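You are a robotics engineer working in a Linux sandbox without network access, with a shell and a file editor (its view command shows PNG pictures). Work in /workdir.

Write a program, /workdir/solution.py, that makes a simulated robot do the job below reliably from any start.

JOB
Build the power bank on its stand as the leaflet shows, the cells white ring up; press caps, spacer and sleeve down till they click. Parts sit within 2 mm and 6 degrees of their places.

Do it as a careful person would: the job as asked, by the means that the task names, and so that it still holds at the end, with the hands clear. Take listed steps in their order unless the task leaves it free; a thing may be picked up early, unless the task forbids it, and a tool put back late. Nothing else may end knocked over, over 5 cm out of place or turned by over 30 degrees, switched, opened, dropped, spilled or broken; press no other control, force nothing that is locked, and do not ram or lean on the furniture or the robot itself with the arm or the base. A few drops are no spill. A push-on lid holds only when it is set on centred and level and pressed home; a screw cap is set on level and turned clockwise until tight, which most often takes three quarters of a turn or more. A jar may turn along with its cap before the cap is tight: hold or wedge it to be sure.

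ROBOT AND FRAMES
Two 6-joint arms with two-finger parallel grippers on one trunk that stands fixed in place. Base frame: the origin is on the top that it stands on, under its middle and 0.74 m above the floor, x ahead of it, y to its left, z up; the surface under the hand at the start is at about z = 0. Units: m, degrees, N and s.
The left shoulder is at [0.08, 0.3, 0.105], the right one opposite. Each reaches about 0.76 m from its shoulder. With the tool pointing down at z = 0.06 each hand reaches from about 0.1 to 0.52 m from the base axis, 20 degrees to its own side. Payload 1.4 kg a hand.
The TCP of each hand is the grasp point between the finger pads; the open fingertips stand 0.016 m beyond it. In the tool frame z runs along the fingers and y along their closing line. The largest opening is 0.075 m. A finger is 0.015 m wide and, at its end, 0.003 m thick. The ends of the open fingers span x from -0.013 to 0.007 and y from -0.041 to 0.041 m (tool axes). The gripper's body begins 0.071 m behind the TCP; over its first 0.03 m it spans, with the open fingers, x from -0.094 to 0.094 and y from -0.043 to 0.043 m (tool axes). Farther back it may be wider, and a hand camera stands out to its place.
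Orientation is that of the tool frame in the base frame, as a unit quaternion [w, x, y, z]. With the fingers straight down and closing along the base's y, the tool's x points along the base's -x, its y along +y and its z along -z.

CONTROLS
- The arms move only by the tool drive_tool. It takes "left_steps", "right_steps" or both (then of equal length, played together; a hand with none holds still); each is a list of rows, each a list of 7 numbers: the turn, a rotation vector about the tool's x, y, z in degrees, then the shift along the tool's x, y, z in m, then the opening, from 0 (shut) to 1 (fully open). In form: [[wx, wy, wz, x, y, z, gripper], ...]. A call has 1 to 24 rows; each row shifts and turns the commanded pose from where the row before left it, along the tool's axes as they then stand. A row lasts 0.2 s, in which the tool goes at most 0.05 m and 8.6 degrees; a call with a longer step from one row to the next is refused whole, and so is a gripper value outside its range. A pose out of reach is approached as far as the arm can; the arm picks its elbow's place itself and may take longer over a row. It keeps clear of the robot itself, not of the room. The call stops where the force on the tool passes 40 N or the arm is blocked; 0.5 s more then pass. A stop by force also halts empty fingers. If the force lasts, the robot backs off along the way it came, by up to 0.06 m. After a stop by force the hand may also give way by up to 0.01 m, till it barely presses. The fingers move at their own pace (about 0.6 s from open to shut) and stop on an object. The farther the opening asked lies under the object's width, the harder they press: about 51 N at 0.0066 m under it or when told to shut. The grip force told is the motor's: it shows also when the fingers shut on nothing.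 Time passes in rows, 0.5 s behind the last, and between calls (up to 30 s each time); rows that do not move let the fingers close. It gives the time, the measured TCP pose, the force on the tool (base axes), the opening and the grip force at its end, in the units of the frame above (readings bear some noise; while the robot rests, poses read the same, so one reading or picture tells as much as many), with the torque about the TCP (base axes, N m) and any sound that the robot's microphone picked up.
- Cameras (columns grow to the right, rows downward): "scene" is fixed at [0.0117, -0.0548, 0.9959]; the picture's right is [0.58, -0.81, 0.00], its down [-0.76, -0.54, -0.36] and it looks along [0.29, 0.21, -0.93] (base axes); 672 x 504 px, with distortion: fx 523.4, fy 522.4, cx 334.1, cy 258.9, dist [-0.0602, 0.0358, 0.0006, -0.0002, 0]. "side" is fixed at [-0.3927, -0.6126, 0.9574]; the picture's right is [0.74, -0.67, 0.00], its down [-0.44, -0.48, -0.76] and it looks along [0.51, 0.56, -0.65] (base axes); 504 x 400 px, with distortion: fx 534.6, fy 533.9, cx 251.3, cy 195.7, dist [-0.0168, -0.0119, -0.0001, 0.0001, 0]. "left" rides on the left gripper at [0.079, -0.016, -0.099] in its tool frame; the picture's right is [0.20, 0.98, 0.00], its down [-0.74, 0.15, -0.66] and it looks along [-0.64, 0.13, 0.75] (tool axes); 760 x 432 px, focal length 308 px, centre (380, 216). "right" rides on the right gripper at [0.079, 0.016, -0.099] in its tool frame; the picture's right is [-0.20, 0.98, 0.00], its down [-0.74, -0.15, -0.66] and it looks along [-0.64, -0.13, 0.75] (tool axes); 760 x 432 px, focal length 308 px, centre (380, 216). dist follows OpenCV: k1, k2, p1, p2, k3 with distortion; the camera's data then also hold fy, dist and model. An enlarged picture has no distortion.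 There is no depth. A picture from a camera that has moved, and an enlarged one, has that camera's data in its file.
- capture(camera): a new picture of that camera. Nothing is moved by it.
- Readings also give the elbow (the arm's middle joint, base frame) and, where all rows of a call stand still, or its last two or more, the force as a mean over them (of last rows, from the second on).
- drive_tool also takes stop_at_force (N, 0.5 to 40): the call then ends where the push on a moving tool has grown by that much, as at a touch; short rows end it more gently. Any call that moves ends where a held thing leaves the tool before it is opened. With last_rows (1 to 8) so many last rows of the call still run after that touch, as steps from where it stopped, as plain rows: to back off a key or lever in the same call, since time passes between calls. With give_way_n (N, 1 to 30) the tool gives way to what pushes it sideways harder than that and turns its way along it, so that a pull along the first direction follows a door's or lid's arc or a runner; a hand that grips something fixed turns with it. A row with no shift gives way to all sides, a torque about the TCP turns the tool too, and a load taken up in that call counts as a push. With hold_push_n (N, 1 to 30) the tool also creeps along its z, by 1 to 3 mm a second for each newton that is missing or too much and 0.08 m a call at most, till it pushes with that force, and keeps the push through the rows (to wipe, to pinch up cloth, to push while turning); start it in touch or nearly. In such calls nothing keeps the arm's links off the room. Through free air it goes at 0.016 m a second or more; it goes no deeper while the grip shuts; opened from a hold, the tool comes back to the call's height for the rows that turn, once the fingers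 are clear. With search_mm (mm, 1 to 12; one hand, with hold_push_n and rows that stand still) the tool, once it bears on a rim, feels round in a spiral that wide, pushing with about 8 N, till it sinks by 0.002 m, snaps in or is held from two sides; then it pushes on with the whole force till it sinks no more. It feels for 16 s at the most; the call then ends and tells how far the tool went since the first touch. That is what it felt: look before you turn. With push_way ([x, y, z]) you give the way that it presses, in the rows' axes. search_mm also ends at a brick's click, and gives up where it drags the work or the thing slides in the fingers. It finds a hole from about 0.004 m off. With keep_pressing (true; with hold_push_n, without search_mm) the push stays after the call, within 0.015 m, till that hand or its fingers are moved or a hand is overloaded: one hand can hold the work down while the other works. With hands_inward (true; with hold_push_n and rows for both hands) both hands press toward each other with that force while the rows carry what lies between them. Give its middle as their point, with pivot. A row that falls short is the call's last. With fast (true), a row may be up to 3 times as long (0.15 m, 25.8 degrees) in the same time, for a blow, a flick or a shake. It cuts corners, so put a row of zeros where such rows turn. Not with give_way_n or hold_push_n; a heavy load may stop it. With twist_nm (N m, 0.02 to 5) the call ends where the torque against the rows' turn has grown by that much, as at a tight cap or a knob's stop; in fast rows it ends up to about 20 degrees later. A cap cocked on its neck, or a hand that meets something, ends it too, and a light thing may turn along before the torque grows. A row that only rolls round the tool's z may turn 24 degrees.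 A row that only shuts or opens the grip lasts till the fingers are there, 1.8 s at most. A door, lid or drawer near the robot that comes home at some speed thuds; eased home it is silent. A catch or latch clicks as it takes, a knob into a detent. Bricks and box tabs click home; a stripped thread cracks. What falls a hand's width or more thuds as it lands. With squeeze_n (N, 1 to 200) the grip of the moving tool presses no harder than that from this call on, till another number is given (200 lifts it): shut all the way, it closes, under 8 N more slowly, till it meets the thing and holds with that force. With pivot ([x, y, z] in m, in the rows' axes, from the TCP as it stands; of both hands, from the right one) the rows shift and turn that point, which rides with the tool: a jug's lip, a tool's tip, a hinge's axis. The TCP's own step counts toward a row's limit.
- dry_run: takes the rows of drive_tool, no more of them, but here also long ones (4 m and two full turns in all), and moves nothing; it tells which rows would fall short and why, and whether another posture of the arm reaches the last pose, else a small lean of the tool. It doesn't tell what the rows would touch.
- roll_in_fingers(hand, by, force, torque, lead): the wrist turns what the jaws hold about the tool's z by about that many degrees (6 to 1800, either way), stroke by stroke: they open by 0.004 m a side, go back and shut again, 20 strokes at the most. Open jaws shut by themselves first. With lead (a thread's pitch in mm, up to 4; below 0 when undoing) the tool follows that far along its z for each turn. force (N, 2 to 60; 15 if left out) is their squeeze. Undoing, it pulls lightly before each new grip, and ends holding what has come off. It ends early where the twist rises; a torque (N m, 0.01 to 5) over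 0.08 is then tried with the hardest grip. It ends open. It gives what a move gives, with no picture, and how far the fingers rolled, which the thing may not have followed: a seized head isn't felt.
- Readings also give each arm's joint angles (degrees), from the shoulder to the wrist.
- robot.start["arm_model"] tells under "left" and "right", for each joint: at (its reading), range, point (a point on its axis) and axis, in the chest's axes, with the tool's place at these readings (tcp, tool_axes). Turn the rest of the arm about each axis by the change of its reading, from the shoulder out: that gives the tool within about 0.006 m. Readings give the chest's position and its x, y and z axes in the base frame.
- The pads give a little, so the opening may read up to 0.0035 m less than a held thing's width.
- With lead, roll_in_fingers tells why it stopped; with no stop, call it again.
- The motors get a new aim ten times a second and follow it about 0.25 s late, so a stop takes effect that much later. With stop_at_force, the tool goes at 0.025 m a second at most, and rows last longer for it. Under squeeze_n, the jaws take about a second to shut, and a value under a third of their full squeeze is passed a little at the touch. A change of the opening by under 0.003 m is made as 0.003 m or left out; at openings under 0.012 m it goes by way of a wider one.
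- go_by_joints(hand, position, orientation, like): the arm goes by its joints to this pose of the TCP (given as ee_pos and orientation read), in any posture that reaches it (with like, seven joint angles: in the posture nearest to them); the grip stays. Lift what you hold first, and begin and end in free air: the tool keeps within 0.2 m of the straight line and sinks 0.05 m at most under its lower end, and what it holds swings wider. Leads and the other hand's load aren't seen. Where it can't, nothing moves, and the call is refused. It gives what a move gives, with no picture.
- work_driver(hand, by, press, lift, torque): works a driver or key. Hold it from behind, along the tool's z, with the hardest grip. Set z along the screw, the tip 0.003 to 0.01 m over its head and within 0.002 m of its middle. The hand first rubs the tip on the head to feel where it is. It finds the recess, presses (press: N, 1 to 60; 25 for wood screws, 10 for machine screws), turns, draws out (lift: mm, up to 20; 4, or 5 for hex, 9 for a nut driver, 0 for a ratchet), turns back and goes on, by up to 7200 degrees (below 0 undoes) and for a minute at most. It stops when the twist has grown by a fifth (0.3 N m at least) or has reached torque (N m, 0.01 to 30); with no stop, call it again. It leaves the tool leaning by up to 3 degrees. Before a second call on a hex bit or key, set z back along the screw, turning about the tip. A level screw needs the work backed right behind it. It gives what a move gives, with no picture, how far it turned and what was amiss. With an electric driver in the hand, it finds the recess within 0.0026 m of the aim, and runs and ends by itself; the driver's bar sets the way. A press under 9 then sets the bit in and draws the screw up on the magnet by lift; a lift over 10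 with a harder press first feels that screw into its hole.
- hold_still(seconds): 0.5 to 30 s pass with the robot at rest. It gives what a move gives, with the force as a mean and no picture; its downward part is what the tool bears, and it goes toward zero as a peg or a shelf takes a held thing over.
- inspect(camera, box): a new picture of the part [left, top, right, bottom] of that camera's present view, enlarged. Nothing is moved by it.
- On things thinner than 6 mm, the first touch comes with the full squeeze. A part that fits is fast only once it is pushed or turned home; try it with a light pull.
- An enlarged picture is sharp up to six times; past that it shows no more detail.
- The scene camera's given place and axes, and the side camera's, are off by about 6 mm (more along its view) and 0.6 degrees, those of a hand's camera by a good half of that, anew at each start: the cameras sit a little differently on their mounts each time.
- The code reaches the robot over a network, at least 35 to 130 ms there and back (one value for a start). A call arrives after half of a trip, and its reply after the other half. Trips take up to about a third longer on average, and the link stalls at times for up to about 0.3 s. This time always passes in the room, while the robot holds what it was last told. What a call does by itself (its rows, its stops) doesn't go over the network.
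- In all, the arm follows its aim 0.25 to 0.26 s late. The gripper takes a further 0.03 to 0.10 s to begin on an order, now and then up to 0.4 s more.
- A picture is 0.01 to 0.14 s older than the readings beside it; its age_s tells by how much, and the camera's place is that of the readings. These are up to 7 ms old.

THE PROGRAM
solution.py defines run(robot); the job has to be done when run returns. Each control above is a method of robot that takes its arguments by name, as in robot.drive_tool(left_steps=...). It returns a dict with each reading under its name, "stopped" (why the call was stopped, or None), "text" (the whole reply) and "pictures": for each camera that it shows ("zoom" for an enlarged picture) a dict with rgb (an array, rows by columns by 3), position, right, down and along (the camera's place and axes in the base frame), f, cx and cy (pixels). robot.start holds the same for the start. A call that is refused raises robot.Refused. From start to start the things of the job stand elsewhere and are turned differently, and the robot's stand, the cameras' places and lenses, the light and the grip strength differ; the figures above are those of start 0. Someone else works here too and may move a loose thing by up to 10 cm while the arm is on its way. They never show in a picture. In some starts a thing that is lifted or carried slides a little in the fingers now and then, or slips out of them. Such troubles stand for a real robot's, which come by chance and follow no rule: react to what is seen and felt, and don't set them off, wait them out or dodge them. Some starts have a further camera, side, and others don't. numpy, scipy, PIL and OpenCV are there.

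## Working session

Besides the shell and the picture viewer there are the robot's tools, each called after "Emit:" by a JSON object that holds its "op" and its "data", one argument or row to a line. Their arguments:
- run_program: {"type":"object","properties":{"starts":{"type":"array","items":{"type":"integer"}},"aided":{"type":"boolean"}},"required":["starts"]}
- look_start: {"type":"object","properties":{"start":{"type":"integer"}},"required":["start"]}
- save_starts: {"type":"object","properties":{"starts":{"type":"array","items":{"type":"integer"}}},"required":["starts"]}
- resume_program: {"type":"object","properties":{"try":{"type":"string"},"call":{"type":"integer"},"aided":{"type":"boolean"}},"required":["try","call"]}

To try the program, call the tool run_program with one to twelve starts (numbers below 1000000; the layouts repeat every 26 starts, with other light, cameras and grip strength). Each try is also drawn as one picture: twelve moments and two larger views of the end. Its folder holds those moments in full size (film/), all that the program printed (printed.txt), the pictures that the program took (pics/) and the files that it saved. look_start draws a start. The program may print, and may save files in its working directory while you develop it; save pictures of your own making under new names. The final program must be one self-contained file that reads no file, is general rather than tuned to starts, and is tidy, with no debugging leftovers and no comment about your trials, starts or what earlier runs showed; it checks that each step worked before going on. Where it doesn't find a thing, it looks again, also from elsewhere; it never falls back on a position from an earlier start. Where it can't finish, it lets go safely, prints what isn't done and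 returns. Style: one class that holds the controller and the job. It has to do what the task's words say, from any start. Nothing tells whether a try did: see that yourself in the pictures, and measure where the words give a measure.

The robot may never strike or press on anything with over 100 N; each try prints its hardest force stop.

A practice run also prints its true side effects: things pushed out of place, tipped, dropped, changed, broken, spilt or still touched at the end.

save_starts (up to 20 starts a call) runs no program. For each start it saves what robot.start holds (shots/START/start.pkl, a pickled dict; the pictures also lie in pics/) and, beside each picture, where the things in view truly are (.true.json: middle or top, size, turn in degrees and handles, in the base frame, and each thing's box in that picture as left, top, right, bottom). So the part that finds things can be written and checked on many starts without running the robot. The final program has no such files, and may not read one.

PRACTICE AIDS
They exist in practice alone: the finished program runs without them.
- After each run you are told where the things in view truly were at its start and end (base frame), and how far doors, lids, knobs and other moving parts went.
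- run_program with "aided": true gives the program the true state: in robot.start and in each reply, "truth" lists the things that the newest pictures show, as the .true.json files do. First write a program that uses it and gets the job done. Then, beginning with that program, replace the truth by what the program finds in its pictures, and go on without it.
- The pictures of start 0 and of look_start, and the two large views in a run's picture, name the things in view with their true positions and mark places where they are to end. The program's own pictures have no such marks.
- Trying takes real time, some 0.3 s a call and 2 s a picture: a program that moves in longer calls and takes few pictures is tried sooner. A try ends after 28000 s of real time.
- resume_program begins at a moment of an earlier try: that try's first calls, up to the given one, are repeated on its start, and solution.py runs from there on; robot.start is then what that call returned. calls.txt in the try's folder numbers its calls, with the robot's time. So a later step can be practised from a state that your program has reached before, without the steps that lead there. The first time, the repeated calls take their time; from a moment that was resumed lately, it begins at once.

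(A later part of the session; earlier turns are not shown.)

```bash
cd /workdir && ls src dev && wc -l src/*.py && cat src/i_handle.py
```

```text
dev:
__pycache__
ana.py
brk.py
cam.py
cv.py
dbg.py
drops.py
ed.py
edges.py
ex5.py
exp_foot.py
ext.py
fallback_041.py
fallback_050.py
ff.py
ff2.py
final_v0.py
fit0.py
fitdry.py
fitdry2.py
fitdry3.py
fitdry4.py
fitdry5.py
fitdry6.py
fitdry7.py
fitdry8.py
idt.py
kin.py
lg.sh
lib.py
make.py
mall.py
mflip.py
mk.py
mock.py
mont.py
mstray.py
mv.py
plot.py
ref2.py
refine.py
resurvey.py
rig.py
rig2.py
shapes0.py
show.py
slides.py
sol_camp.py
sol_drop.py
sol_dry.py
sol_full.py
sol_ledge.py
sol_part.py
steps.py
survey.py
sv.py
tr.py
why.py
wt.py

src:
a_geom.py
b_arm.py
c_shapes.py
d_vision.py
e_room.py
f_job.py
g_class.py
h_plan.py
i_handle.py
   129 src/a_geom.py
    82 src/b_arm.py
    62 src/c_shapes.py
   401 src/d_vision.py
   116 src/e_room.py
   206 src/f_job.py
   767 src/g_class.py
   257 src/h_plan.py
   592 src/i_handle.py
  2612 total
    # ------------------------------------------------------------ handling

    def look(self, hand, things, zoom=True):
        view = self.photograph(hand.camera, things if zoom else ())
        return [self.observe(view, thing) for thing in things]

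    def feel(self, view, thing, least, *slips):
        """Observes a held thing that may have slid in the fingers, by so many times the usual slip."""
        return self.observe(view, thing, least, [finger_spread(thing.pose, SLIP * k ** 2) for k in slips])

    def regard(self, hand, X, asides):
        """Takes the held thing to the pose X, or so far aside of it, and looks how it sits in the fingers."""
        thing = hand.held
        postures = [self.posture(hand, shift(z=abs(aside) / 4) @ X @ shift(y=aside) @ inv(thing.pose)) for aside in asides]
        for q in sorted(postures, key=lambda q: excess(0.012 - self.clearance(hand, q), 0.004) + np.abs(q - hand.read).sum()):
            self.travel(hand, q)
            if self.feel(self.photograph(hand.camera, [thing]), thing, 0.68, 0.4, 1.5):
                return
            if self.feel(self.photograph(hand.camera), thing, 0.75, 2.5):
                return
        raise Trouble(f'the {thing.kind} sits badly in the fingers')

    def watch(self, hand):
        """Looks at the held thing close to its place, where the dark foot cap is lost in its own shadow."""
        thing, guides = hand.held, self.guides(hand.held)
        view = self.photograph(hand.camera, [thing] + guides[:1])
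        if thing.kind != 'foot cap':
            self.feel(view, thing, 0.7, 0.05, 1)
        return [self.observe(view, guide) for guide in guides]

    def lose(self, hand):
        thing, hand.held = hand.held, None
        self.miss(thing)

    def unsure(self, thing, across, up, tilt, spin):
        """Widens the estimate of a thing at rest: mm and degrees in the base's axes."""
        X = self.pose(thing)
        self.loosen(thing, level_spread(X, across, across, up, tilt, tilt, 0.01 if thing.kind == 'cell' and X[2, 2] > 0.7 else spin))

    def rise(self, hand, height):
        X = self.pose(hand)
        self.glide(hand, frame(p=height * (EZ if hand.held else upward(X))) @ X, 0.04)

    def hover(self, hand, thing, grip, height):
        """Takes the hand to a height over its grip, and makes sure that the thing is still there."""
        self.attempt = (hand.name, X := self.pose(thing) @ grip)
        self.park(self.mate(hand))
        heights = height + min(2 * self.doubt(hand, thing), 0.03), height
        q = np.array([self.posture(hand, frame(p=way * h) @ X) for h in heights for way in (upward(X), EZ)])
        self.travel(hand, q[np.minimum(self.clearance(hand, q), 0.004).argmax()])
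        if self.doubt(hand, hand.camera) > 0.003:
            self.study_fingers(hand)
        self.unsure(thing, 3, 0.3, 0.2, 3)
        self.confirm(self.photograph(hand.camera), thing)

    def confirm(self, view, thing):
        """Misses a thing that doesn't show. Where it was missed before and found again, less of it has to."""
        least = 0.45 if any(self.distance(thing, place) < 0 for place in thing.tried) else 0.6
        if not self.observe(view, thing, least, (STILL, level_spread(self.pose(thing), 8, 8, 5, 0.5, 0.5, 3))):
            self.miss(thing)
            thing.tried.append(thing.last)
            raise Trouble(f'the {thing.kind} is not where it was')

    def centre(self, hand, thing, above, within):
        """Brings the open fingers to a pose over the thing, evenly on both sides of it."""
        self.move(hand, [self.posture(hand, above())], 0.3)
        if not self.look(hand, [thing])[0] and thing is not self.mate(hand).held:
            self.confirm(self.photograph(hand.camera, [thing]), thing)
        for _ in range(3):
            if abs(offset(above(), self.pose(hand))[1]) < within:
                break
            self.approach(hand, self.posture(hand, above()))

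    def close_on(self, hand, thing, width, leeway=0.0):
        """Shuts the fingers, and tells whether they have met the thing where it is that wide."""
        self.grip(hand, 0, squeeze_n=thing.part.squeeze)
        self.note('width', thing, self.width(hand))
        hand.bite = self.width(hand)
        return -4 * MM < hand.bite - width < 2 * MM + leeway

    def pick(self, leg):
        hand, thing, entry = leg.hand, leg.thing, leg.grip @ leg.skew
        self.relabel(thing, leg.turn)

        def over(height):
            X = self.pose(thing) @ entry
            return frame(p=height * upward(X)) @ X

        askew = np.abs(rotvec(leg.skew[:3, :3]))
        width = leg.width + askew @ [0.01, 0, 0.02]
        depth = depth_of(self.pose(thing), thing.shape, entry) + askew[0] * width / 2
        q = np.array([self.posture(hand, over(height)) for height in (0, 0.015, 0.03)])
        near = [thing] + self.built() * (thing.parent is self.stand)
        hand.opening = max(width + np.array([0.03, 0.024, 0.019, 0.014]),
                           key=lambda w: min(self.clearance(hand, q, near, w).min(), 0.005) + (0.05 - askew[0]) * w)
        self.hover(hand, thing, entry, min(depth, 0.04) + 0.03)
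        self.centre(hand, thing, lambda: over(depth + 0.012), 0.2 * (hand.opening - width))
        grounded = max(self.floor(thing) + 1.5 * MM - tip_height(over(0), hand.opening), 0)
        self.lower(hand, over(grounded), (0.7 if thing.part.thin else 2.5) * MM, max(depth / 2, 4 * MM))
        if grounded > 0.5 * MM:
            self.glide(hand, shift(z=-0.003) @ over(0), 0.012, scatter=None)
        if not self.close_on(hand, thing, leg.width, width - leg.width):
            self.grip(hand, max(self.width(hand), width) + 0.012)
            self.rise(hand, depth + 0.02)
            if thing.strayed:
                self.miss(thing)
            raise Trouble(f'the {thing.kind} was not gripped well')
        halfway = offset(leg.grip, entry) / 2
        X = inv(nudge(leg.grip, halfway + offset(entry, self.relative(thing, hand)[0]) * [1, 0, 1, 0, 1, 0]))
        seated = thing.parent is self.stand
        thing.home = None if seated or thing.strayed or askew.any() else self.pose(thing)
        self.take(hand, thing, X, spread(1, 0.3, 1, 1, 1.5, 0.5) + np.diag(np.r_[0.005 * askew[[0, 0, 0]], askew / 2] ** 2))
        self.rise(hand, 0.025 + seated * thing.part.lead)

    def rake(self, thing, hand, start, pull):
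        """Lowers the closed fingers at a thing and draws it along. As it may tumble, it is looked for anew."""
        hand.opening = 0.0
        self.hover(hand, thing, start, 0.035)
        self.centre(hand, thing, lambda: shift(z=0.02) @ self.pose(thing) @ start, 0.002)
        X = self.pose(thing) @ start
        self.lower(hand, X, 1.5 * MM)
        if thing.kind == 'plate' or self.flush(thing):
            X = shift(z=-2 * MM - self.give(hand)) @ X
            self.glide(hand, X, 0.012, scatter=None)
            self.note('bearing', self.push(hand) / 1000)
        self.glide(hand, pull @ X, 0.02, X, scatter=None)
        self.note('raked', offset(pull @ X, self.pose(hand)), self.push(hand) / 1000)
        self.rise(hand, 0.035)
        thing.pose, self.caution = pull @ thing.pose, CAUTION
        self.miss(thing)
        self.look_around(LOOKOUTS[0])

    def take(self, hand, thing, X, cov):
        self.restart(thing, hand, X, finger_spread(X, cov))
        hand.held, thing.tried = thing, []

    def hand_over(self, giver):
        """Turns the held thing over by passing it to the other hand, and gives that hand."""
        thing, taker = giver.held, self.mate(giver)
        X, grip, width = self.meeting(giver)
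        self.attempt = (giver.name, X)
        self.travel(giver, self.posture(giver, X))
        self.feel(self.photograph(giver.camera, [thing]), thing, 0.68, 0.4, 1.5)
        taker.opening = width + 0.024

        def before(distance):
            return self.pose(thing) @ grip @ shift(z=-distance)

        self.travel(taker, self.posture(taker, before(0.07)))
        for hand in self.hands:
            self.loosen(hand, np.diag(np.r_[OFFSETS / 4, np.zeros(6)] ** 2))
        self.look(taker, [thing], zoom=False)
        self.centre(taker, thing, lambda: before(0.025), 0.002)
        self.glide(taker, before(0), 0.015)
        self.look(taker, [thing])
        for _ in range(4):
            miss = offset(before(0), self.pose(taker))
            self.note('met', miss)
            if np.all(np.abs(miss[:3]) < np.array([3, 3, 1.2]) * MM) or np.linalg.norm(miss[:3]) > 0.012:
                break
            self.approach(taker, self.posture(taker, before(0)))
        X = inv(nudge(grip, offset(before(0), self.pose(taker)) * [1, 0, 1, 0, 1, 0]))
        if not self.close_on(taker, thing, width):
            self.grip(taker, width + 0.024)
            self.glide(taker, before(0.07))
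            self.park(taker)
            raise Trouble(f'the {thing.kind} was not taken over')
        giver.held, thing.home = None, None
        self.take(taker, thing, X, spread(1.5, 0.5, 1.5, 2, 2, 2))
        self.grip(giver, self.width(giver) + 0.016)
        self.glide(giver, self.pose(giver) @ shift(z=-0.07), 0.04)
        self.park(giver)
        return taker

    def set_aside(self, hand):
        """Stands the held thing on the table, from where it can be fetched with a better grip."""
        self.feel(self.photograph(hand.camera), hand.held, 0.68, 0.4, 1.5)
        spot, cost = self.resting_spot(hand)
        if cost > PASSING and hand.held.kind != 'sleeve':
            hand = self.hand_over(hand)
            spot, _ = self.resting_spot(hand)
        self.put_down(hand, spot)

    def release(self, hand, parent, gap):
        """Opens the fingers and draws them up till they are clear of the thing."""
        thing, hand.held = hand.held, None
        depth = depth_of(self.pose(thing), thing.shape, inv(thing.pose))
        self.attach(thing, parent)
        self.grip(hand, self.width(hand) + gap)
        self.rise(hand, depth + 0.02)
        return thing

    def put_down(self, hand, spot):
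        thing = hand.held
        self.attempt = (hand.name, spot @ inv(thing.pose))
        self.park(self.mate(hand))
        self.travel(hand, self.posture(hand, shift(z=0.025) @ spot @ inv(thing.pose)))
        self.feel(self.photograph(hand.camera, [thing]), thing, 0.68, 0.4, 1.5)
        self.glide(hand, shift(z=0.008) @ spot @ inv(thing.pose))
        self.glide(hand, shift(z=-0.005) @ spot @ inv(thing.pose), 0.012, scatter=None)
        X = self.pose(thing)
        self.release(hand, None, 0.012)
        self.settle(hand, thing, shift(*(X - spot)[:2, 3]) @ spot)

    def settle(self, hand, thing, X, doubt=5):
        """Looks where a thing that was let go at the pose X has come to rest, within some mm and degrees of it."""
        self.restart(thing, None, X, STILL)
        self.unsure(thing, doubt, 0.4, 0.3, doubt - 2)
        if not self.look(hand, [thing], zoom=False)[0]:
            self.miss(thing)
            raise Trouble(f'the {thing.kind} is not where it was set down')

    def relabel(self, thing, T):
        """Gives the thing other axes in which it has the same shape."""
        self.redefine(thing, thing.parent, thing.pose @ T, adjoint(inv(T)) @ np.eye(len(self.cov))[thing.slot])

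    # ------------------------------------------------------------ the lying sleeve

    def hook(self, hand, sleeve, end, dip, pinch):
        """Tips up that end of the lying sleeve with one finger, and pinches its wall."""
        hand.opening = BITE * np.tan(DIPS[dip]) + 0.012
        self.hover(hand, sleeve, end @ BEFORE[dip, pinch], 0.03)
        self.centre(hand, sleeve, lambda: self.pose(sleeve) @ end @ BEFORE[dip, pinch], 0.002)
        X = self.pose(sleeve) @ end
        self.glide(hand, X @ HOOKED[dip, pinch], 0.015)
        self.note('hooked', offset(X @ HOOKED[dip, pinch], self.pose(hand)))
        self.follow(hand, [self.posture(hand, X @ hooking(DIPS[dip], share) @ PINCHES[pinch]) for share in eased(16)], None)
        self.grip(hand, 0, squeeze_n=sleeve.part.squeeze)
        self.note('width', sleeve, self.width(hand))
        self.restart(sleeve, hand, inv(end @ RIM @ PINCHES[pinch]), spread(2, 0.5, 3, 2, 3, 1))
        hand.held, hand.bite, sleeve.home = sleeve, 0.0, None
        self.rise(hand, 0.02)
        if not self.feel(self.photograph(hand.camera), sleeve, 0.6, 0, 1):
            self.grip(hand, hand.opening + 0.03)
            self.lose(hand)
            raise Trouble('the sleeve was not caught')

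    def lay_down(self, hand, spot, end, dip, pinch):
        """Sets the far edge of the pinched sleeve on the table and lowers it about that edge."""
        sleeve, X = hand.held, spot @ end
        self.travel(hand, self.posture(hand, shift(z=0.02) @ X @ TIPPED[dip, pinch]))
        self.glide(hand, shift(z=-0.002) @ X @ TIPPED[dip, pinch], 0.02, scatter=None)
        hand.held = None
        self.restart(sleeve, None, spot, STILL)
        self.grip(hand, BITE * np.tan(DIPS[dip]) + 0.012)
        self.follow(hand, [self.posture(hand, X @ hooking(DIPS[dip], share) @ PINCHES[pinch]) for share in 1 - eased(16)], None)
        self.glide(hand, X @ BEFORE[dip, pinch])
        self.rise(hand, 0.03)
        self.settle(hand, sleeve, spot)

    def stand_up(self, sleeve, reluctance):
        """Sets the lying sleeve upright. Where its top end is hard to get at, it is first laid down the other way round."""
        for hand in self.hands:
            self.park(hand)
        self.read_label(self.photograph(self.scene, [sleeve]), sleeve)
        costs = np.array([self.hook_costs(sleeve, self.pose(sleeve) @ end) + extra for end, extra in zip(ENDS, (0, 12 + reluctance))])
        other_end, h, dip, pinch = np.unravel_index(costs.argmin(), costs.shape)
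        self.note('HOOK', other_end, h, dip, pinch, costs.min() / 1000, costs[1 - other_end].min() / 1000)
        hand = self.hands[h]
        self.hook(hand, sleeve, ENDS[other_end], dip, pinch)
        if other_end:
            spot, dip = self.turning_spot(hand, pinch)
            self.lay_down(hand, spot, ENDS[1], dip, pinch)
        else:
            self.set_aside(hand)
< truncated lines 348-370 >
...t from q to its entry."""
        q = q.copy()
        for _ in range(3):
            X = forward(hand.base, np.array([q, q + [0, 1e-4, 0, 0, 0, 0]]) + hand.error.sum(0))
            z = (inv(entry) @ X @ hand.held.pose)[:, 2, 3]
            q[1] -= z[0] * 1e-4 / (z[1] - z[0])
        return q, offset(entry, forward(hand.base, q + hand.error.sum(0)) @ hand.held.pose)

    def align(self, hand, seat):
        """Sets all joints but the shoulder for the entry, so that the last descent needs that joint alone.
        Each round turns just the joints whose own scatter is less than the miss that they mend."""
        thing = hand.held
        weights = np.array([1, 1, 0, 0.03, 0.03, lever(thing.shape)]) / MM
        goal = self.posture(hand, self.place_of(thing, seat, thing.part.lead) @ inv(thing.pose))
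        goal[1] -= 0.008 / self.reach(hand)
        for attempt in range(12):
            self.approach(hand, goal)
            self.watch(hand)
            entry = self.place_of(thing, seat, thing.part.lead)
            posture, miss = self.crossing(hand, entry, hand.read)
            self.note('align', thing, miss, sideways(miss, thing.shape))
            if sideways(miss, thing.shape) < (0.7 + 0.05 * attempt) * MM and np.linalg.norm(miss[3:5]) < 1.3 * DEG:
                break
            rates = np.array([self.crossing(hand, entry, hand.read + 1e-3 * e)[1] - miss for e in np.eye(6)]).T / 1e-3
            goal = hand.read + best_turns(rates * weights[:, None], miss * weights)
            gap = (self.crossing(hand, entry, goal)[0][1] - goal[1]) * self.reach(hand)
            if not 0.0055 < gap < 0.013:
                goal[1] += (gap - 0.008) / self.reach(hand)
        return posture[1]

    def push(self, hand):
        return self.reading[hand.name + '_contact_force'][2]

    def sink(self, hand, seat, shoulder):
        """Lowers the held thing by the shoulder, past the given angle, till it is in or bears on something."""
        part = hand.held.part
        way = shoulder - hand.read[1] + part.sink / self.reach(hand)
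        self.follow(hand, hand.read + np.outer(eased(8), SHOULDER_ONLY * way), None)
        for _ in range(8):
            inside = self.misfit(hand.held, seat)[1] < part.lead - part.sink + 0.5 * MM
            if inside or self.push(hand) > (8 if part.sink > 2 * MM else 3):
                break
            self.send(hand, [hand.aim + SHOULDER_ONLY * 0.003 / self.reach(hand)])

    def count_parts(self, view):
        """Makes sure that the parts which are about to be covered are still in their seats."""
        for thing in itertools.chain(*self.uppermost()[:1]):
            fit = self.measure(view, thing, STILL)
            if fit and fit.share > 0.5 and fit.match < 0.3:
                self.miss(thing)
                raise Trouble(f'the {thing.kind} has left its seat')

    def insert(self, hand, seat):
        """Brings the held thing down onto its seat; lifts it again where it lands on a rim."""
        thing, part = hand.held, hand.held.part
        self.attempt = (hand.name, self.place_of(thing, seat) @ inv(thing.pose))
        for _ in range(3):
            self.regard(hand, self.place_of(thing, seat, part.lead + 0.02), (0.065, -0.065))
            view = self.photograph(hand.camera)
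            if thing.kind == 'cell' and thing.strayed and self.read_ends([view], thing):
                raise Trouble('the cell is upside down')
            if not any([self.observe(view, guide, 0.6, (STILL, SHOVE)[:1 + (guide is self.stand)]) for guide in self.guides(thing)]):
                raise Trouble('the stand is not in sight')
            self.count_parts(view)
            self.sink(hand, seat, self.align(hand, seat))
            self.watch(hand)
            aside, height, _ = self.misfit(thing, seat)
            if aside < 1.6 * MM if part.sink <= 2 * MM else aside < 3.5 * MM and height < part.lead - part.sink / 2:
                if part.lead > 0.01:
                    self.glide(hand, self.place_of(thing, seat, -0.004) @ inv(thing.pose), 0.015, scatter=None)
                return
            self.rise(hand, max(part.lead - height, 0) + 0.015)
        raise Trouble(f'the {thing.kind} does not go in')

    def press(self, hand):
        """Sends the command on down past what the tool bears on, till it clicks or pushes hard enough."""
        X, clicks = forward(hand.base, hand.aim), self.clicks
        self.unsure(self.stand, 1, 0, 0, 0.5)
        try:
            for depth in np.arange(1, 19) * self.give(hand):
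                self.send(hand, [inverse(hand.base, shift(z=-depth) @ X)] * 2)
                self.note('press', depth, self.push(hand) / 1000, self.pose(hand)[2, 3])
                if self.clicks > clicks or self.push(hand) > 36:
                    break
            self.send(hand, [inverse(hand.base, shift(z=-d) @ X) for d in np.linspace(depth, 0, 4)[1:]])
        except Trouble:
            if 'force' not in str(self.reading['stopped']):
                raise

    def relax(self, hand):
        """Takes the load off a held part, since a loaded catch would throw it out as the fingers open."""
        self.send(hand, [hand.read + hand.sag - 0.8 * hand.friction * SHOULDER_ONLY] * 2)

    def tap(self, hand, thing, grip, along, height, gap):
        """Presses a part home with the fingertips."""
        touch = shift(along, 0, height) @ touching(grip)
        self.grip(hand, gap, squeeze_n=20)
        self.glide(hand, shift(z=0.012) @ self.pose(thing) @ touch)
        self.look(hand, self.guides(thing)[:1] + [thing] * (thing.kind != 'foot cap'))
        self.lower(hand, shift(z=0.002) @ self.pose(thing) @ touch, 0.01)
        self.glide(hand, shift(z=-0.004) @ self.pose(thing) @ touch, 0.012, scatter=None)
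        self.press(hand)
        self.rise(hand, 0.03)
        self.grip(hand, 0.045)

    def check(self, hand, thing, seat):
        """Looks whether the thing, let go, is on its seat. The foot cap doesn't show in the stand's dark pocket."""
        self.restart(thing, self.stand, inv(self.pose(self.stand)) @ self.place_of(thing, seat, 1 * MM), STILL)
        self.unsure(thing, 1.5, 2.5, 2, 1.5)
        if thing.kind == 'foot cap':
            return self.look(hand, [self.stand])[0]
        view = self.photograph(hand.camera, self.guides(thing) + [thing])
        for guide in self.guides(thing):
            self.observe(view, guide)
        if not self.observe(view, thing, 0.6, (STILL, spread(5, 5, 5, 6, 5, 0.01 if thing.kind == 'cell' else 5))):
            self.miss(thing)
            raise Trouble(f'the {thing.kind} is not where it was let go')
        return self.on_seat(thing, seat)

    def on_seat(self, thing, seat):
        aside, height, tilt = self.misfit(thing, seat)
        return aside < 2.5 * MM and height < 3 * MM and tilt < 4 * DEG

    def count_in(self, thing, seat):
        """Takes the thing as fitted; one that has snapped in sits exactly."""
        thing.seat = seat
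        if thing.part.snaps:
            self.restart(thing, self.stand, seat, spread(0.3, 0.3, 0.3, 0.3, 0.2, 0.3))
        else:
            self.attach(thing, self.stand)
            self.expect(self.stand, thing, seat, 0.6, 0.6, 0.6, 1, 0.5, 0.7)

    def fit(self, hand, seat):
        """Fits the held thing. A part that snaps in is home when it has clicked, any other when it is seen to be."""
        thing, part, clicks, grip = hand.held, hand.held.part, self.clicks, inv(hand.held.pose)
        try:
            self.insert(hand, seat)
            if part.pushed and self.clicks == clicks:
                self.press(hand)
            if part.snaps and self.clicks == clicks:
                self.relax(hand)
            self.release(hand, self.stand, 0.015 if thing.kind == 'board' else 0.007)
        except Trouble:
            if thing.last is None or np.linalg.norm(apply(inv(self.pose(self.stand) @ seat), thing.last)[:2]) > 0.008:
                raise
            print(f'The {thing.kind} has slipped out right over its place.')
            thing.last = None
            self.grip(hand, 0.045)
            self.rise(hand, 0.025)
        home = self.clicks > clicks or self.check(hand, thing, seat)
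        for tap in part.taps:
            if home and self.clicks == clicks:
                self.tap(hand, thing, grip, *tap)
        if part.snaps:
            home = self.clicks > clicks
        self.note('fitted', thing, home, self.clicks - clicks)
        if not home:
            raise Trouble(f'the {thing.kind} is not home')
        self.count_in(thing, seat)

    # ------------------------------------------------------------ the job

    def loose(self, part):
        """The loose parts of a kind; where none is known, it is looked for from ever other places."""
        for bearings in LOOKOUTS:
            if things := [t for t in self.found(part.kind) if t.seat is None]:
                return things
            self.look_around(bearings)
        for thing in self.things:
            thing.tried = []
        self.troubles[len(self.built())] += 3
        raise Trouble(f'no {part.kind} is in sight')

    def fallen_home(self, part):
        """Counts in a stray part that needs no press and is seen to rest on a free seat; tells whether there is one."""
        for thing, seat in itertools.product(self.loose(part), self.free_seats(part)):
            if thing.strayed and not part.snaps and self.on_seat(thing, seat):
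                self.count_in(thing, seat)
                return True
        return False

    def fetch(self, part):
        """Gets a loose part of this kind into a hand that can fit it; gives the hand and the seat."""
        things = self.loose(part)
        for reluctance in (0, 6, 12, 24, 48, 96):
            if part.kind == 'sleeve' and self.pose(things[0])[2, 2] < -0.7:
                self.relabel(things[0], ENDS[1])
            if part.kind == 'sleeve' and self.pose(things[0])[2, 2] < 0.7:
                self.stand_up(things[0], 3 * reluctance)
                continue
            leg = min((self.plan(t, reluctance) for t in things), key=lambda leg: leg.cost)
            self.note('plan', leg)
            things = [leg.thing]
            if leg.effort > 18 and (way := self.way_out(leg.thing, leg.effort + 5 - reluctance)):
                self.rake(leg.thing, *way)
                things = self.loose(part)
                continue
            self.pick(leg)
            if leg.seat is not None:
                return leg.hand, leg.seat
            self.set_aside(leg.hand)
        raise Trouble(f'the {part.kind} cannot be brought to the stand')

    def look_around(self, bearings):
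        """Swings the folded arms to the bearings, and looks what has gone from its place and where it is."""
        for hand, bearing in zip(self.hands, bearings):
            self.park(hand, bearing)
        views = [self.kept(self.photograph(hand.camera)) for hand in self.hands] + [self.overview()]
        for thing in self.found():
            if thing is self.stand:
                self.observe(views[-1], thing, 0.7, (STILL, SHOVE, 50 * SHOVE))
            elif thing.parent is None:
                pushed = level_spread(self.pose(thing), 5, 5, 0.1, 0.1, 0.1, 6)
                if not self.observe(views[-1], thing, 0.8, (STILL, pushed)) and self.gone(views[-1], thing):
                    self.miss(thing)
        self.search(views)
        for thing in self.things:
            if thing.last is not None or thing.pose is None and thing.part.seats:
                self.track_down(thing, views)
        if all(thing.last is None for thing in self.things):
            self.review(views[-1])

    def review(self, overview):
        """Looks, from the top down, whether uncovered parts that only rest in their seats have been knocked off."""
        top = apply(self.pose(self.stand), EZ * self.stack_height())
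        if any(self.distance(thing, top) < 0.005 for thing in self.found() if thing.seat is None):
            return
        for things in self.uppermost():
            fallen = [thing for thing in things if not self.in_place(thing, overview)]
            for thing in fallen:
                self.miss(thing)
            if len(fallen) < len(things):
                return

    def let_go(self):
        """Draws the hands back from whatever they are close to, and sets down what they hold."""
        for hand in self.hands:
            if hand.held and self.width(hand) < 0.4 * hand.bite:
                self.lose(hand)
            if self.clearance(hand, hand.read) < 0 < body_room(hand, self.posture(hand, shift(z=0.03) @ self.pose(hand))):
                self.rise(hand, 0.03)
        for hand in self.hands:
            if hand.held:
                self.put_down(hand, self.easy_spot(hand) if hand.held.home is None else hand.held.home)

    def recover(self):
        """After a trouble: notes the grip that failed, frees the hands, and looks what has changed."""
        self.failures += [self.attempt] * bool(self.attempt)
        self.attempt = None
        self.let_go()
        self.look_around(LOOKOUTS[0])

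    def wanted(self):
        """The parts that are still to be fitted, in the leaflet's order."""
        return [part for part in PARTS.values() if len(self.built(part.kind)) < len(part.seats)]

    def build(self):
        calm = True
        while self.wanted():
            part = self.wanted()[0]
            try:
                if not calm:
                    self.recover()
                    calm = True
                elif not self.fallen_home(part):
                    self.fit(*self.fetch(part))
                    self.caution = CAUTION
                    self.note('done', part)
            except self.setbacks as trouble:
                print(f'{part.kind}: {trouble}')
                self.note('TROUBLE', str(trouble))
                calm = False
                self.troubles[len(self.built())] += 1
                if self.troubles.max() >= 16:
                    raise Trouble(f'the {part.kind} could not be fitted') from trouble

    def withdraw(self):
        """Sets down whatever is still held, and folds the arms away from the stand."""
        for _ in range(3):
            try:
                self.let_go()
                for hand in self.hands:
                    self.park(hand, -45 if self.pose(self.stand)[1, 3] / hand.base[1] > 1.2 else 60)
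                return
            except self.setbacks as trouble:
                print(f'withdrawing: {trouble}')

    def note(self, *what):
        pass

    def run(self):
        try:
            self.survey()
            try:
                self.build()
            finally:
                self.withdraw()
        except self.setbacks as trouble:
            print(f'Giving up: {trouble}.')
        missing = [part.kind for part in self.wanted()]
        print('Not fitted: ' + ', '.join(missing) + '.' if missing else 'The power bank is built.')


def run(robot):
    PowerBankBuilder(robot).run()
```

```bash
cd /workdir && cat src/h_plan.py
```

```text
    # ------------------------------------------------------------ choosing grips

    def joint_costs(self, hand, X, rise):
        """How near to its limits the arm comes as it takes the tool to the poses X, straight down from so much higher."""
        q = np.array([inverse(hand.base, shift(z=z) @ X) for z in {0, rise}]) - hand.error.sum(0)
        room, elbow = slack(q).min(0), np.nan_to_num(q[..., 2]).min(0)
        costs = 50 * (room < 2.5 * DEG) + excess(9 * DEG - room, 4 * DEG) + excess(-35 * DEG - elbow, 10 * DEG)
        costs += excess(-np.sign(hand.base[1]) * np.nan_to_num(q[0, ..., 0]) - 92 * DEG, 7 * DEG)
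        for Y in (Y for name, Y in self.failures if name == hand.name):
            costs += 6 * np.exp(-np.sum(((X - Y) / [0.3, 0.3, 0.3, 0.03]) ** 2, (-1, -2)))
        return costs

    def strain(self, X, rise):
        """For each hand, how awkward it is to work at the poses X."""
        lowest = (X[..., 2, :3] @ HAND_CORNERS.T).min(-1) + X[..., 2, 3]
        shared = (np.arccos(np.clip(-X[..., 2, 2], -1, 1)) / (22 * DEG)) ** 2 + excess(0.012 - lowest, 0.002)
        radii = [np.linalg.norm(X[..., :2, 3] - hand.base[:2], axis=-1) for hand in self.hands]
        return np.array([shared + self.joint_costs(hand, X, rise) + excess(0.17 - radius, 0.04) + excess(radius - 0.33, 0.12)
                         for hand, radius in zip(self.hands, radii)])

    def crowding(self, X, rise, costs, near, widths):
        """The costs of the tool poses X, raised for the lack of room round the hand when it is so wide open."""
        limit = min(150, costs.min() + 50)
        for hand, cost in zip(self.hands, costs):
            usable = cost < limit
            for width in np.unique(np.broadcast_to(widths, cost.shape)[usable]):
                these = usable & (widths == width)
                q = np.stack([inverse(hand.base, shift(z=z) @ X[these]) for z in {0, rise}]) - hand.error.sum(0)
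                room = self.clearance(hand, q, near, width).min(0)
                cost[these] += excess(0.004 - room, 0.004) + excess(-room, 0.002)
            cost[~usable] += 300
        return costs

    def free_seats(self, part):
        """The seats that a kind of part has still to fill, each both ways round."""
        filled = [t.seat[0, 3] for t in self.built(part.kind)]
        return np.array([seat @ flip for seat in part.seats if seat[0, 3] not in filled for flip in FLIPS])

    def seat_costs(self, thing):
        """The free seats, and their costs by hand and grip. A row fills toward the camera."""
        part, seats = thing.part, self.free_seats(thing.part)
        filled = np.array([t.seat[0, 3] for t in self.built(part.kind)])
        X = self.pose(self.stand) @ seats[:, None] @ part.grips[part.fitting]
        costs = np.full((2, len(seats), len(part.grips)), np.inf)
        costs[..., part.fitting] = self.crowding(X, part.lead, self.strain(X, part.lead + 0.012),
                                                 self.built() + [thing], part.widths[part.fitting])
        for k, seat in enumerate(seats):
            ahead = -seat[0, 0] * (filled - seat[0, 3]) > 0
            behind = -seat[0, 0] * (seats[::2, 0, 3] - seat[0, 3]) < 0
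            costs[:, k] += (3 * ahead.any() + behind.sum()) * (part.kind == 'cell')
        return seats, costs

    def table_room(self, thing, places, floor=0.0):
        """How much bare table the thing has round it at each of the poses."""
        outline = placed(places, load_balls(np.eye(4), thing.shape))
        outline[..., 2] = floor + 0.005
        bare = distance_transform_edt(~self.cards) * GRID
        room = np.minimum(room_distance(self.room(), outline), room_distance(bare[..., None], outline))
        room = np.minimum(room, mount_distance(outline) - 0.025)
        for other in self.others(thing):
            margin = 0.01 * (other.shape.high[2] > 0.05 or other is self.stand and not floor)
            room = np.minimum(room, self.distance(other, outline) - margin)
        return room.min(1)

    def free_spots(self, thing, rests):
        """Poses for the thing on the bare table, the place that each belongs to, and a cost for tightness and detour."""
        points = FEET[::5, ::5].reshape(-1, 3)
        points = points[(points[:, 0] > 0.1) & (points[:, 0] < 0.44) & (np.abs(points[:, 1] - 0.12) < 0.45)]
        places = np.array([shift(*point) @ rest for point in points for rest in rests])
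        room = self.table_room(thing, places)
        poses = [(k, places[k] @ T) for k in np.flatnonzero(room > 0.012) for T in symmetries(thing.kind, places[k])]
        if not poses:
            raise Trouble(f'there is no room to set the {thing.kind} down')
        owners = np.array([k for k, _ in poses], int)
        detour = sum(np.linalg.norm(places[:, :2, 3] - self.pose(end)[:2, 3], axis=1) for end in (thing, self.stand))
        return np.array([X for _, X in poses]), owners, excess(0.04 - room[owners], 0.012) + 4 * detour[owners]

    def pinching(self, thing, X):
        """For each grip, the cost of fingertips that would close on something under the thing, or come down on it."""
        def depth(widths, back):
            tips = X[..., :3, 3] + X[..., :3, 2] * (TIP - back) + np.multiply.outer([-0.5, 0.5], X[..., :3, 1] * widths[:, None])
            return -np.min([self.distance(other, tips) for other in self.others(thing)], (0, 1))

        closed, opened = depth(thing.part.widths, 0), depth(thing.part.widths + 0.021, 4 * MM)
        return np.minimum(excess(closed, 0.5 * MM), 20) + np.minimum(excess(opened, 0.5 * MM), 30)

    def pick_costs(self, thing, poses, skews):
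        """How awkward it is to pick the thing up, by hand, pose of the thing, skew of the fingers and grip.
        A thin edge that lies right on its floor only stays in the fingers when it is taken at its middle."""
        part, top = thing.part, apply(self.pose(thing), thing.shape.corners)[:, 2].max()
        X = poses[:, None, None] @ part.grips @ SKEWS[:skews, None]
        costs = self.strain(X, 0.025) + part.costs + SKEW_COSTS[:skews, None] + self.pinching(thing, X)
        costs += excess(self.floor(thing) - MM - tip_height(X, part.widths), MM)
        costs += excess(tip_height(X, -part.widths) + 3 * MM - top, 0.5 * MM)
        if self.flush(thing) and self.pose(thing)[2, 2] > 0.7:
            costs += (part.widths > 0.015) * (10 * part.costs + (X[..., 2, 0] / 0.15) ** 2)
        return self.crowding(X, 0.025, costs, [thing] + self.built() * (thing.parent is self.stand), part.widths + 0.014)

    def flush(self, thing):
        """Whether a thing's edge hardly stands up from its floor."""
        edge = apply(self.pose(thing), thing.shape.bodies[0][0])[:, 2].max()
        return edge < self.floor(thing) + 4.5 * MM and thing.shape.high[0] > 0.02

    def plan(self, thing, reluctance=0):
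        """How to pick a thing up, all that follows counted in: hand, turn of its axes, grip, the skew of the
        fingers, and the seat if it can go straight there. The reluctance is an extra cost of any detour."""
        part, turns = thing.part, symmetries(thing.kind, self.pose(thing))
        seats, sets = self.seat_costs(thing)
        direct = sets.min(1)
        for skews in (1, 1 if thing.kind == 'cell' else len(SKEWS)):
            picks = self.pick_costs(thing, self.pose(thing) @ turns, skews)
            straight = picks[:, :, 0] + direct[:, None]
            if straight.min() < 9:
                break
        onward = np.full_like(direct, PASSING + direct.min())
        if straight.min() > 9:
            upright = part.upright
            relays = self.relays(thing, part.grips[upright], picks.min((1, 2))[:, upright], direct[:, upright])[1]
            onward[:, upright] = np.minimum(onward[:, upright], relays.min(1))
        total = picks + onward[:, None, None] + reluctance
        total[:, :, 0] = np.minimum(total[:, :, 0], straight)
        h, t, s, k = np.unravel_index(total.argmin(), total.shape)
        fumbles = sum(self.distance(thing, X[:3, 3]) < 0.025 for _, X in self.failures)
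        return Record(thing=thing, hand=self.hands[h], turn=turns[t], grip=part.grips[k], width=part.widths[k],
                      skew=SKEWS[s], cost=total.min(), effort=picks[h, t, s, k] + 6 * fumbles,
                      seat=seats[sets[h, :, k].argmin()] if straight.min() == total.min() else None)

    def rake_starts(self, thing, way):
        """Poses of the closed fingers for raking the thing along the way, and what their slant costs. They
        go behind the thing, but onto the middle of the plate, which is too flat to be pushed by its edge."""
        X, starts, fingers = self.pose(thing), RAKES.copy(), placed(RAKES, CLOSED_FINGERS)
        if thing.kind == 'plate':
            starts[:, :3, 3] += apply(X, thing.shape.middle)
            return starts, 10 * (1 + starts[:, 2, 2])
        corners, floor = apply(X, thing.shape.corners), self.floor(thing)
        middle = apply(X, thing.shape.middle) * [1, 1, 0] + EZ * floor
        ahead = np.where(fingers[..., 2] + floor < corners[:, 2].max() + 2 * MM, fingers @ way, -1).max(1)
        starts[:, :3, 3] += middle + np.outer(((corners - middle) @ way).min() - ahead - 5 * MM, way)
        return starts, (ahead / 0.01) ** 2 + 40 * (1 - (unit(RAKES[:, :2, 1]) @ way[:2]) ** 2)

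    def way_out(self, thing, limit):
        """The best way, if one costs less than the limit, to rake a low thing with the closed fingers to where it
        is easy to grip however it then is turned: the hand, its pose at the thing, and the shift."""
        X, floor, best = self.pose(thing), self.floor(thing), None
        heights, middle = apply(X, thing.shape.corners)[:, 2] - floor, apply(X, thing.shape.middle) * [1, 1, 0]
        if heights.min() > 3 * MM or heights.max() > 0.03:
            return None
        for way in (rot(EZ * a * DEG) @ EX for a in range(0, 360, 15)):
            starts, slant = self.rake_starts(thing, way)
            costs = self.crowding(starts, 0.03, self.strain(starts, 0.03) + slant, [thing], 2 * MM)
            chosen = np.argsort(costs.min(0))[:20]
            for length in (0.025, 0.06, 0.1, 0.14)[not floor:]:
                path = np.array([frame(p=way * along) for along in np.linspace(0, length, 6)])
                passes, room = path[1:, None] @ starts[chosen], self.table_room(thing, path @ X, floor)
                total = costs[:, chosen] + excess(min(room[0], 0.008) - room.min(), 3 * MM) + excess(0.04 - room[-1], 0.015) + 15 * length
                if total.min() < limit:
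                    ends = np.array([flat(*middle + way * length, a * DEG) @ frame(p=-middle) @ X for a in range(0, 360, 45)])
                    total += self.pick_costs(thing, ends, 1).min((0, 2, 3)).reshape(2, -1).min(0).clip(0, 40).mean()
                    total += self.crowding(passes, 0.03, self.strain(passes, 0.03) / 2, [thing], 2 * MM).max(1)
                if total.min() < limit:
                    h, k = np.unravel_index(total.argmin(), total.shape)
                    limit, best = total.min(), (self.hands[h], inv(X) @ starts[chosen[k]], path[-1])
        self.note('WAYOUT', thing, limit / 1000, best and best[0].name, best and best[2][:3, 3])
        return best

    def relays(self, thing, grips, picks, direct):
        """Spots at which the thing may change hands or grips, up to twice, and the cost from there on by hand
        and grip. The room round the hand is only worked out for the places that would be chosen."""
        rests = [turn(EZ, a * DEG) for a in range(0, 1 if thing.kind == 'cell' else 180, 30)]
        if self.pose(thing)[2, 2] < 0.7 and thing.kind in ('cell', 'dust cap'):
            rests += [turn(EZ, a * DEG) @ thing.part.rests[1] for a in range(0, 360, 30)]
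        spots, owners, tight = self.free_spots(thing, rests)
        X = spots[:, None] @ grips
        costs, checked = self.strain(X, 0.025), set()
        for _ in range(25):
            onward = direct
            for _ in range(2):
                resting = np.full(owners.max() + 1, np.inf)
                np.minimum.at(resting, owners, (costs + onward[:, None]).min((0, 2)))
                relays = costs + (resting[owners] + tight + 6)[:, None]
                onward = np.minimum(direct, relays.min(1))
            place = owners[(relays + picks[:, None]).min((0, 2)).argmin()]
            if place in checked:
                break
            checked.add(place)
            here = owners == place
            costs[:, here] = self.crowding(X[here], 0.025, costs[:, here], [thing], thing.part.widths.max() + 0.014)
        return spots, relays

    def resting_spot(self, hand):
        """Where to stand the held thing so that it can be fetched again, and the cost of that detour."""
        thing, upright, h = hand.held, hand.held.part.upright, int(hand is self.hands[1])
        grips = np.vstack([thing.part.grips[upright], [inv(thing.pose)]])
        picks, direct = np.full((2, 2, len(grips)), np.inf)
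        picks[h, -1], direct[:, :-1] = 0, self.seat_costs(thing)[1].min(1)[:, upright]
        spots, relays = self.relays(thing, grips, picks, direct)
        return spots[relays[h, :, -1].argmin()], relays[h, :, -1].min() - direct.min()

    def easy_spot(self, hand):
        """Where to lay the held thing down whichever way up the hand can, though upright is best."""
        thing = hand.held
        rests = [np.eye(4), resting(thing.kind, EX, 180)] + thing.part.rests[1:] * (thing.kind != 'sleeve')
        spots, _, tight = self.free_spots(thing, [turn(EZ, a * DEG) @ rest for a in range(0, 360, 30) for rest in rests])
        X = spots @ inv(thing.pose)
        costs = self.strain(X, 0.025) + tight + 10 * (1 - spots[:, 2, 2])
        costs[int(hand is self.hands[0])] = np.inf
        return spots[self.crowding(X, 0.025, costs, [thing], self.width(hand) + 0.014).min(0).argmin()]

    def meeting(self, giver):
        """The giver's pose in the air at which the other hand can take the held thing from above, and that hand's grip and width."""
        thing, part, taker = giver.held, giver.held.part, self.mate(giver)
        turns = symmetries(thing.kind, np.eye(4))
        grips = (turns[:, None] @ part.grips[part.upright] @ shift(z=0.1 * thing.shape.high[0])).reshape(-1, 4, 4)
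        widths, extras = (np.tile(values[part.upright], len(turns)) for values in (part.widths, part.costs))
        theirs, costs = hand_balls(giver, self.width(giver)), []
        for grip, width in zip(grips, widths):
            ours = np.vstack([hand_balls(taker, width + wider) for wider in (0, 0.012, 0.024)])
            apart = np.linalg.norm(placed(thing.pose @ grip, ours)[:, None] - theirs[:, :3], axis=-1)
            gap = (apart - ours[:, 3:].sum(1)[:, None] - theirs[:, 3:].sum(1)).min()
            costs.append(excess(0.008 - gap, 0.003) + excess(-gap, MM) + excess(tilt_of(grip @ DOWN), 15 * DEG))
        costs = extras + costs
        chosen = np.argsort(costs)[:40]
        X = MEETINGS[:, None] @ thing.pose @ grips[chosen]
        costs = costs[chosen] + self.joint_costs(giver, MEETINGS, 0)[:, None] + np.maximum(
            self.joint_costs(taker, X, 0), self.joint_costs(taker, X @ shift(z=-0.07), 0))
        best = np.unravel_index(np.argsort(costs, None)[:3000], costs.shape)
        for hand, poses in ((giver, MEETINGS[best[0]]), (taker, X[best])):
            q = inverse(hand.base, poses) - hand.error.sum(0)
            room = self.clearance(hand, q, width=OPEN)
            costs[best] += excess(0.03 - room, 0.01) + excess(-room, 0.002) + np.sum(np.nan_to_num(q) ** 2, 1)
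        m, k = (index[costs[best].argmin()] for index in best)
        self.note('meeting', MEETINGS[m][:3, 3], costs[m, k] / 1000, grips[chosen[k]][:3, 3])
        if costs[m, k] > 60:
            raise Trouble(f'the {thing.kind} cannot change hands')
        return MEETINGS[m], grips[chosen[k]], widths[chosen[k]]

    def hook_costs(self, sleeve, X):
        """By hand, dip and pinch, the cost of hooking the top end of the sleeve as it lies at pose X."""
        costs = np.maximum(self.strain(X @ BEFORE, 0.03), self.strain(X @ TIPPED, 0.02)) + HOOK_COSTS
        for poses in (X @ BEFORE, X @ HOOKED):
            costs = self.crowding(poses, 0.02, costs, [sleeve], 0.034)
        return costs

    def turning_spot(self, hand, pinch):
        """Where and with which dip to lay down the sleeve, pinched at its foot, so that its top can be hooked."""
        sleeve, h = hand.held, int(hand is self.hands[1])
        spots, _, tight = self.free_spots(sleeve, [turn(EZ, a * DEG) @ sleeve.part.rests[1] for a in range(0, 360, 30)])
        here = self.strain(spots[:, None] @ ENDS[1] @ HOOKED[:, pinch], 0.06)[h] + HOOK_COSTS[:, pinch]
        there = self.strain(spots[:, None] @ HOOKED[1], 0.06) + HOOK_COSTS[1]
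        options = []
        for k in np.argsort(here.min(1) + there.min((0, 2)) + tight)[:16]:
            costs = self.hook_costs(sleeve, spots[k] @ ENDS[1])[h, :, pinch]
            options.append((costs.min() + self.hook_costs(sleeve, spots[k]).min() + tight[k], k, costs.argmin()))
        cost, k, dip = min(options)
        self.note('turning', spots[k][:3, 3], cost / 1000)
        return spots[k], dip
```

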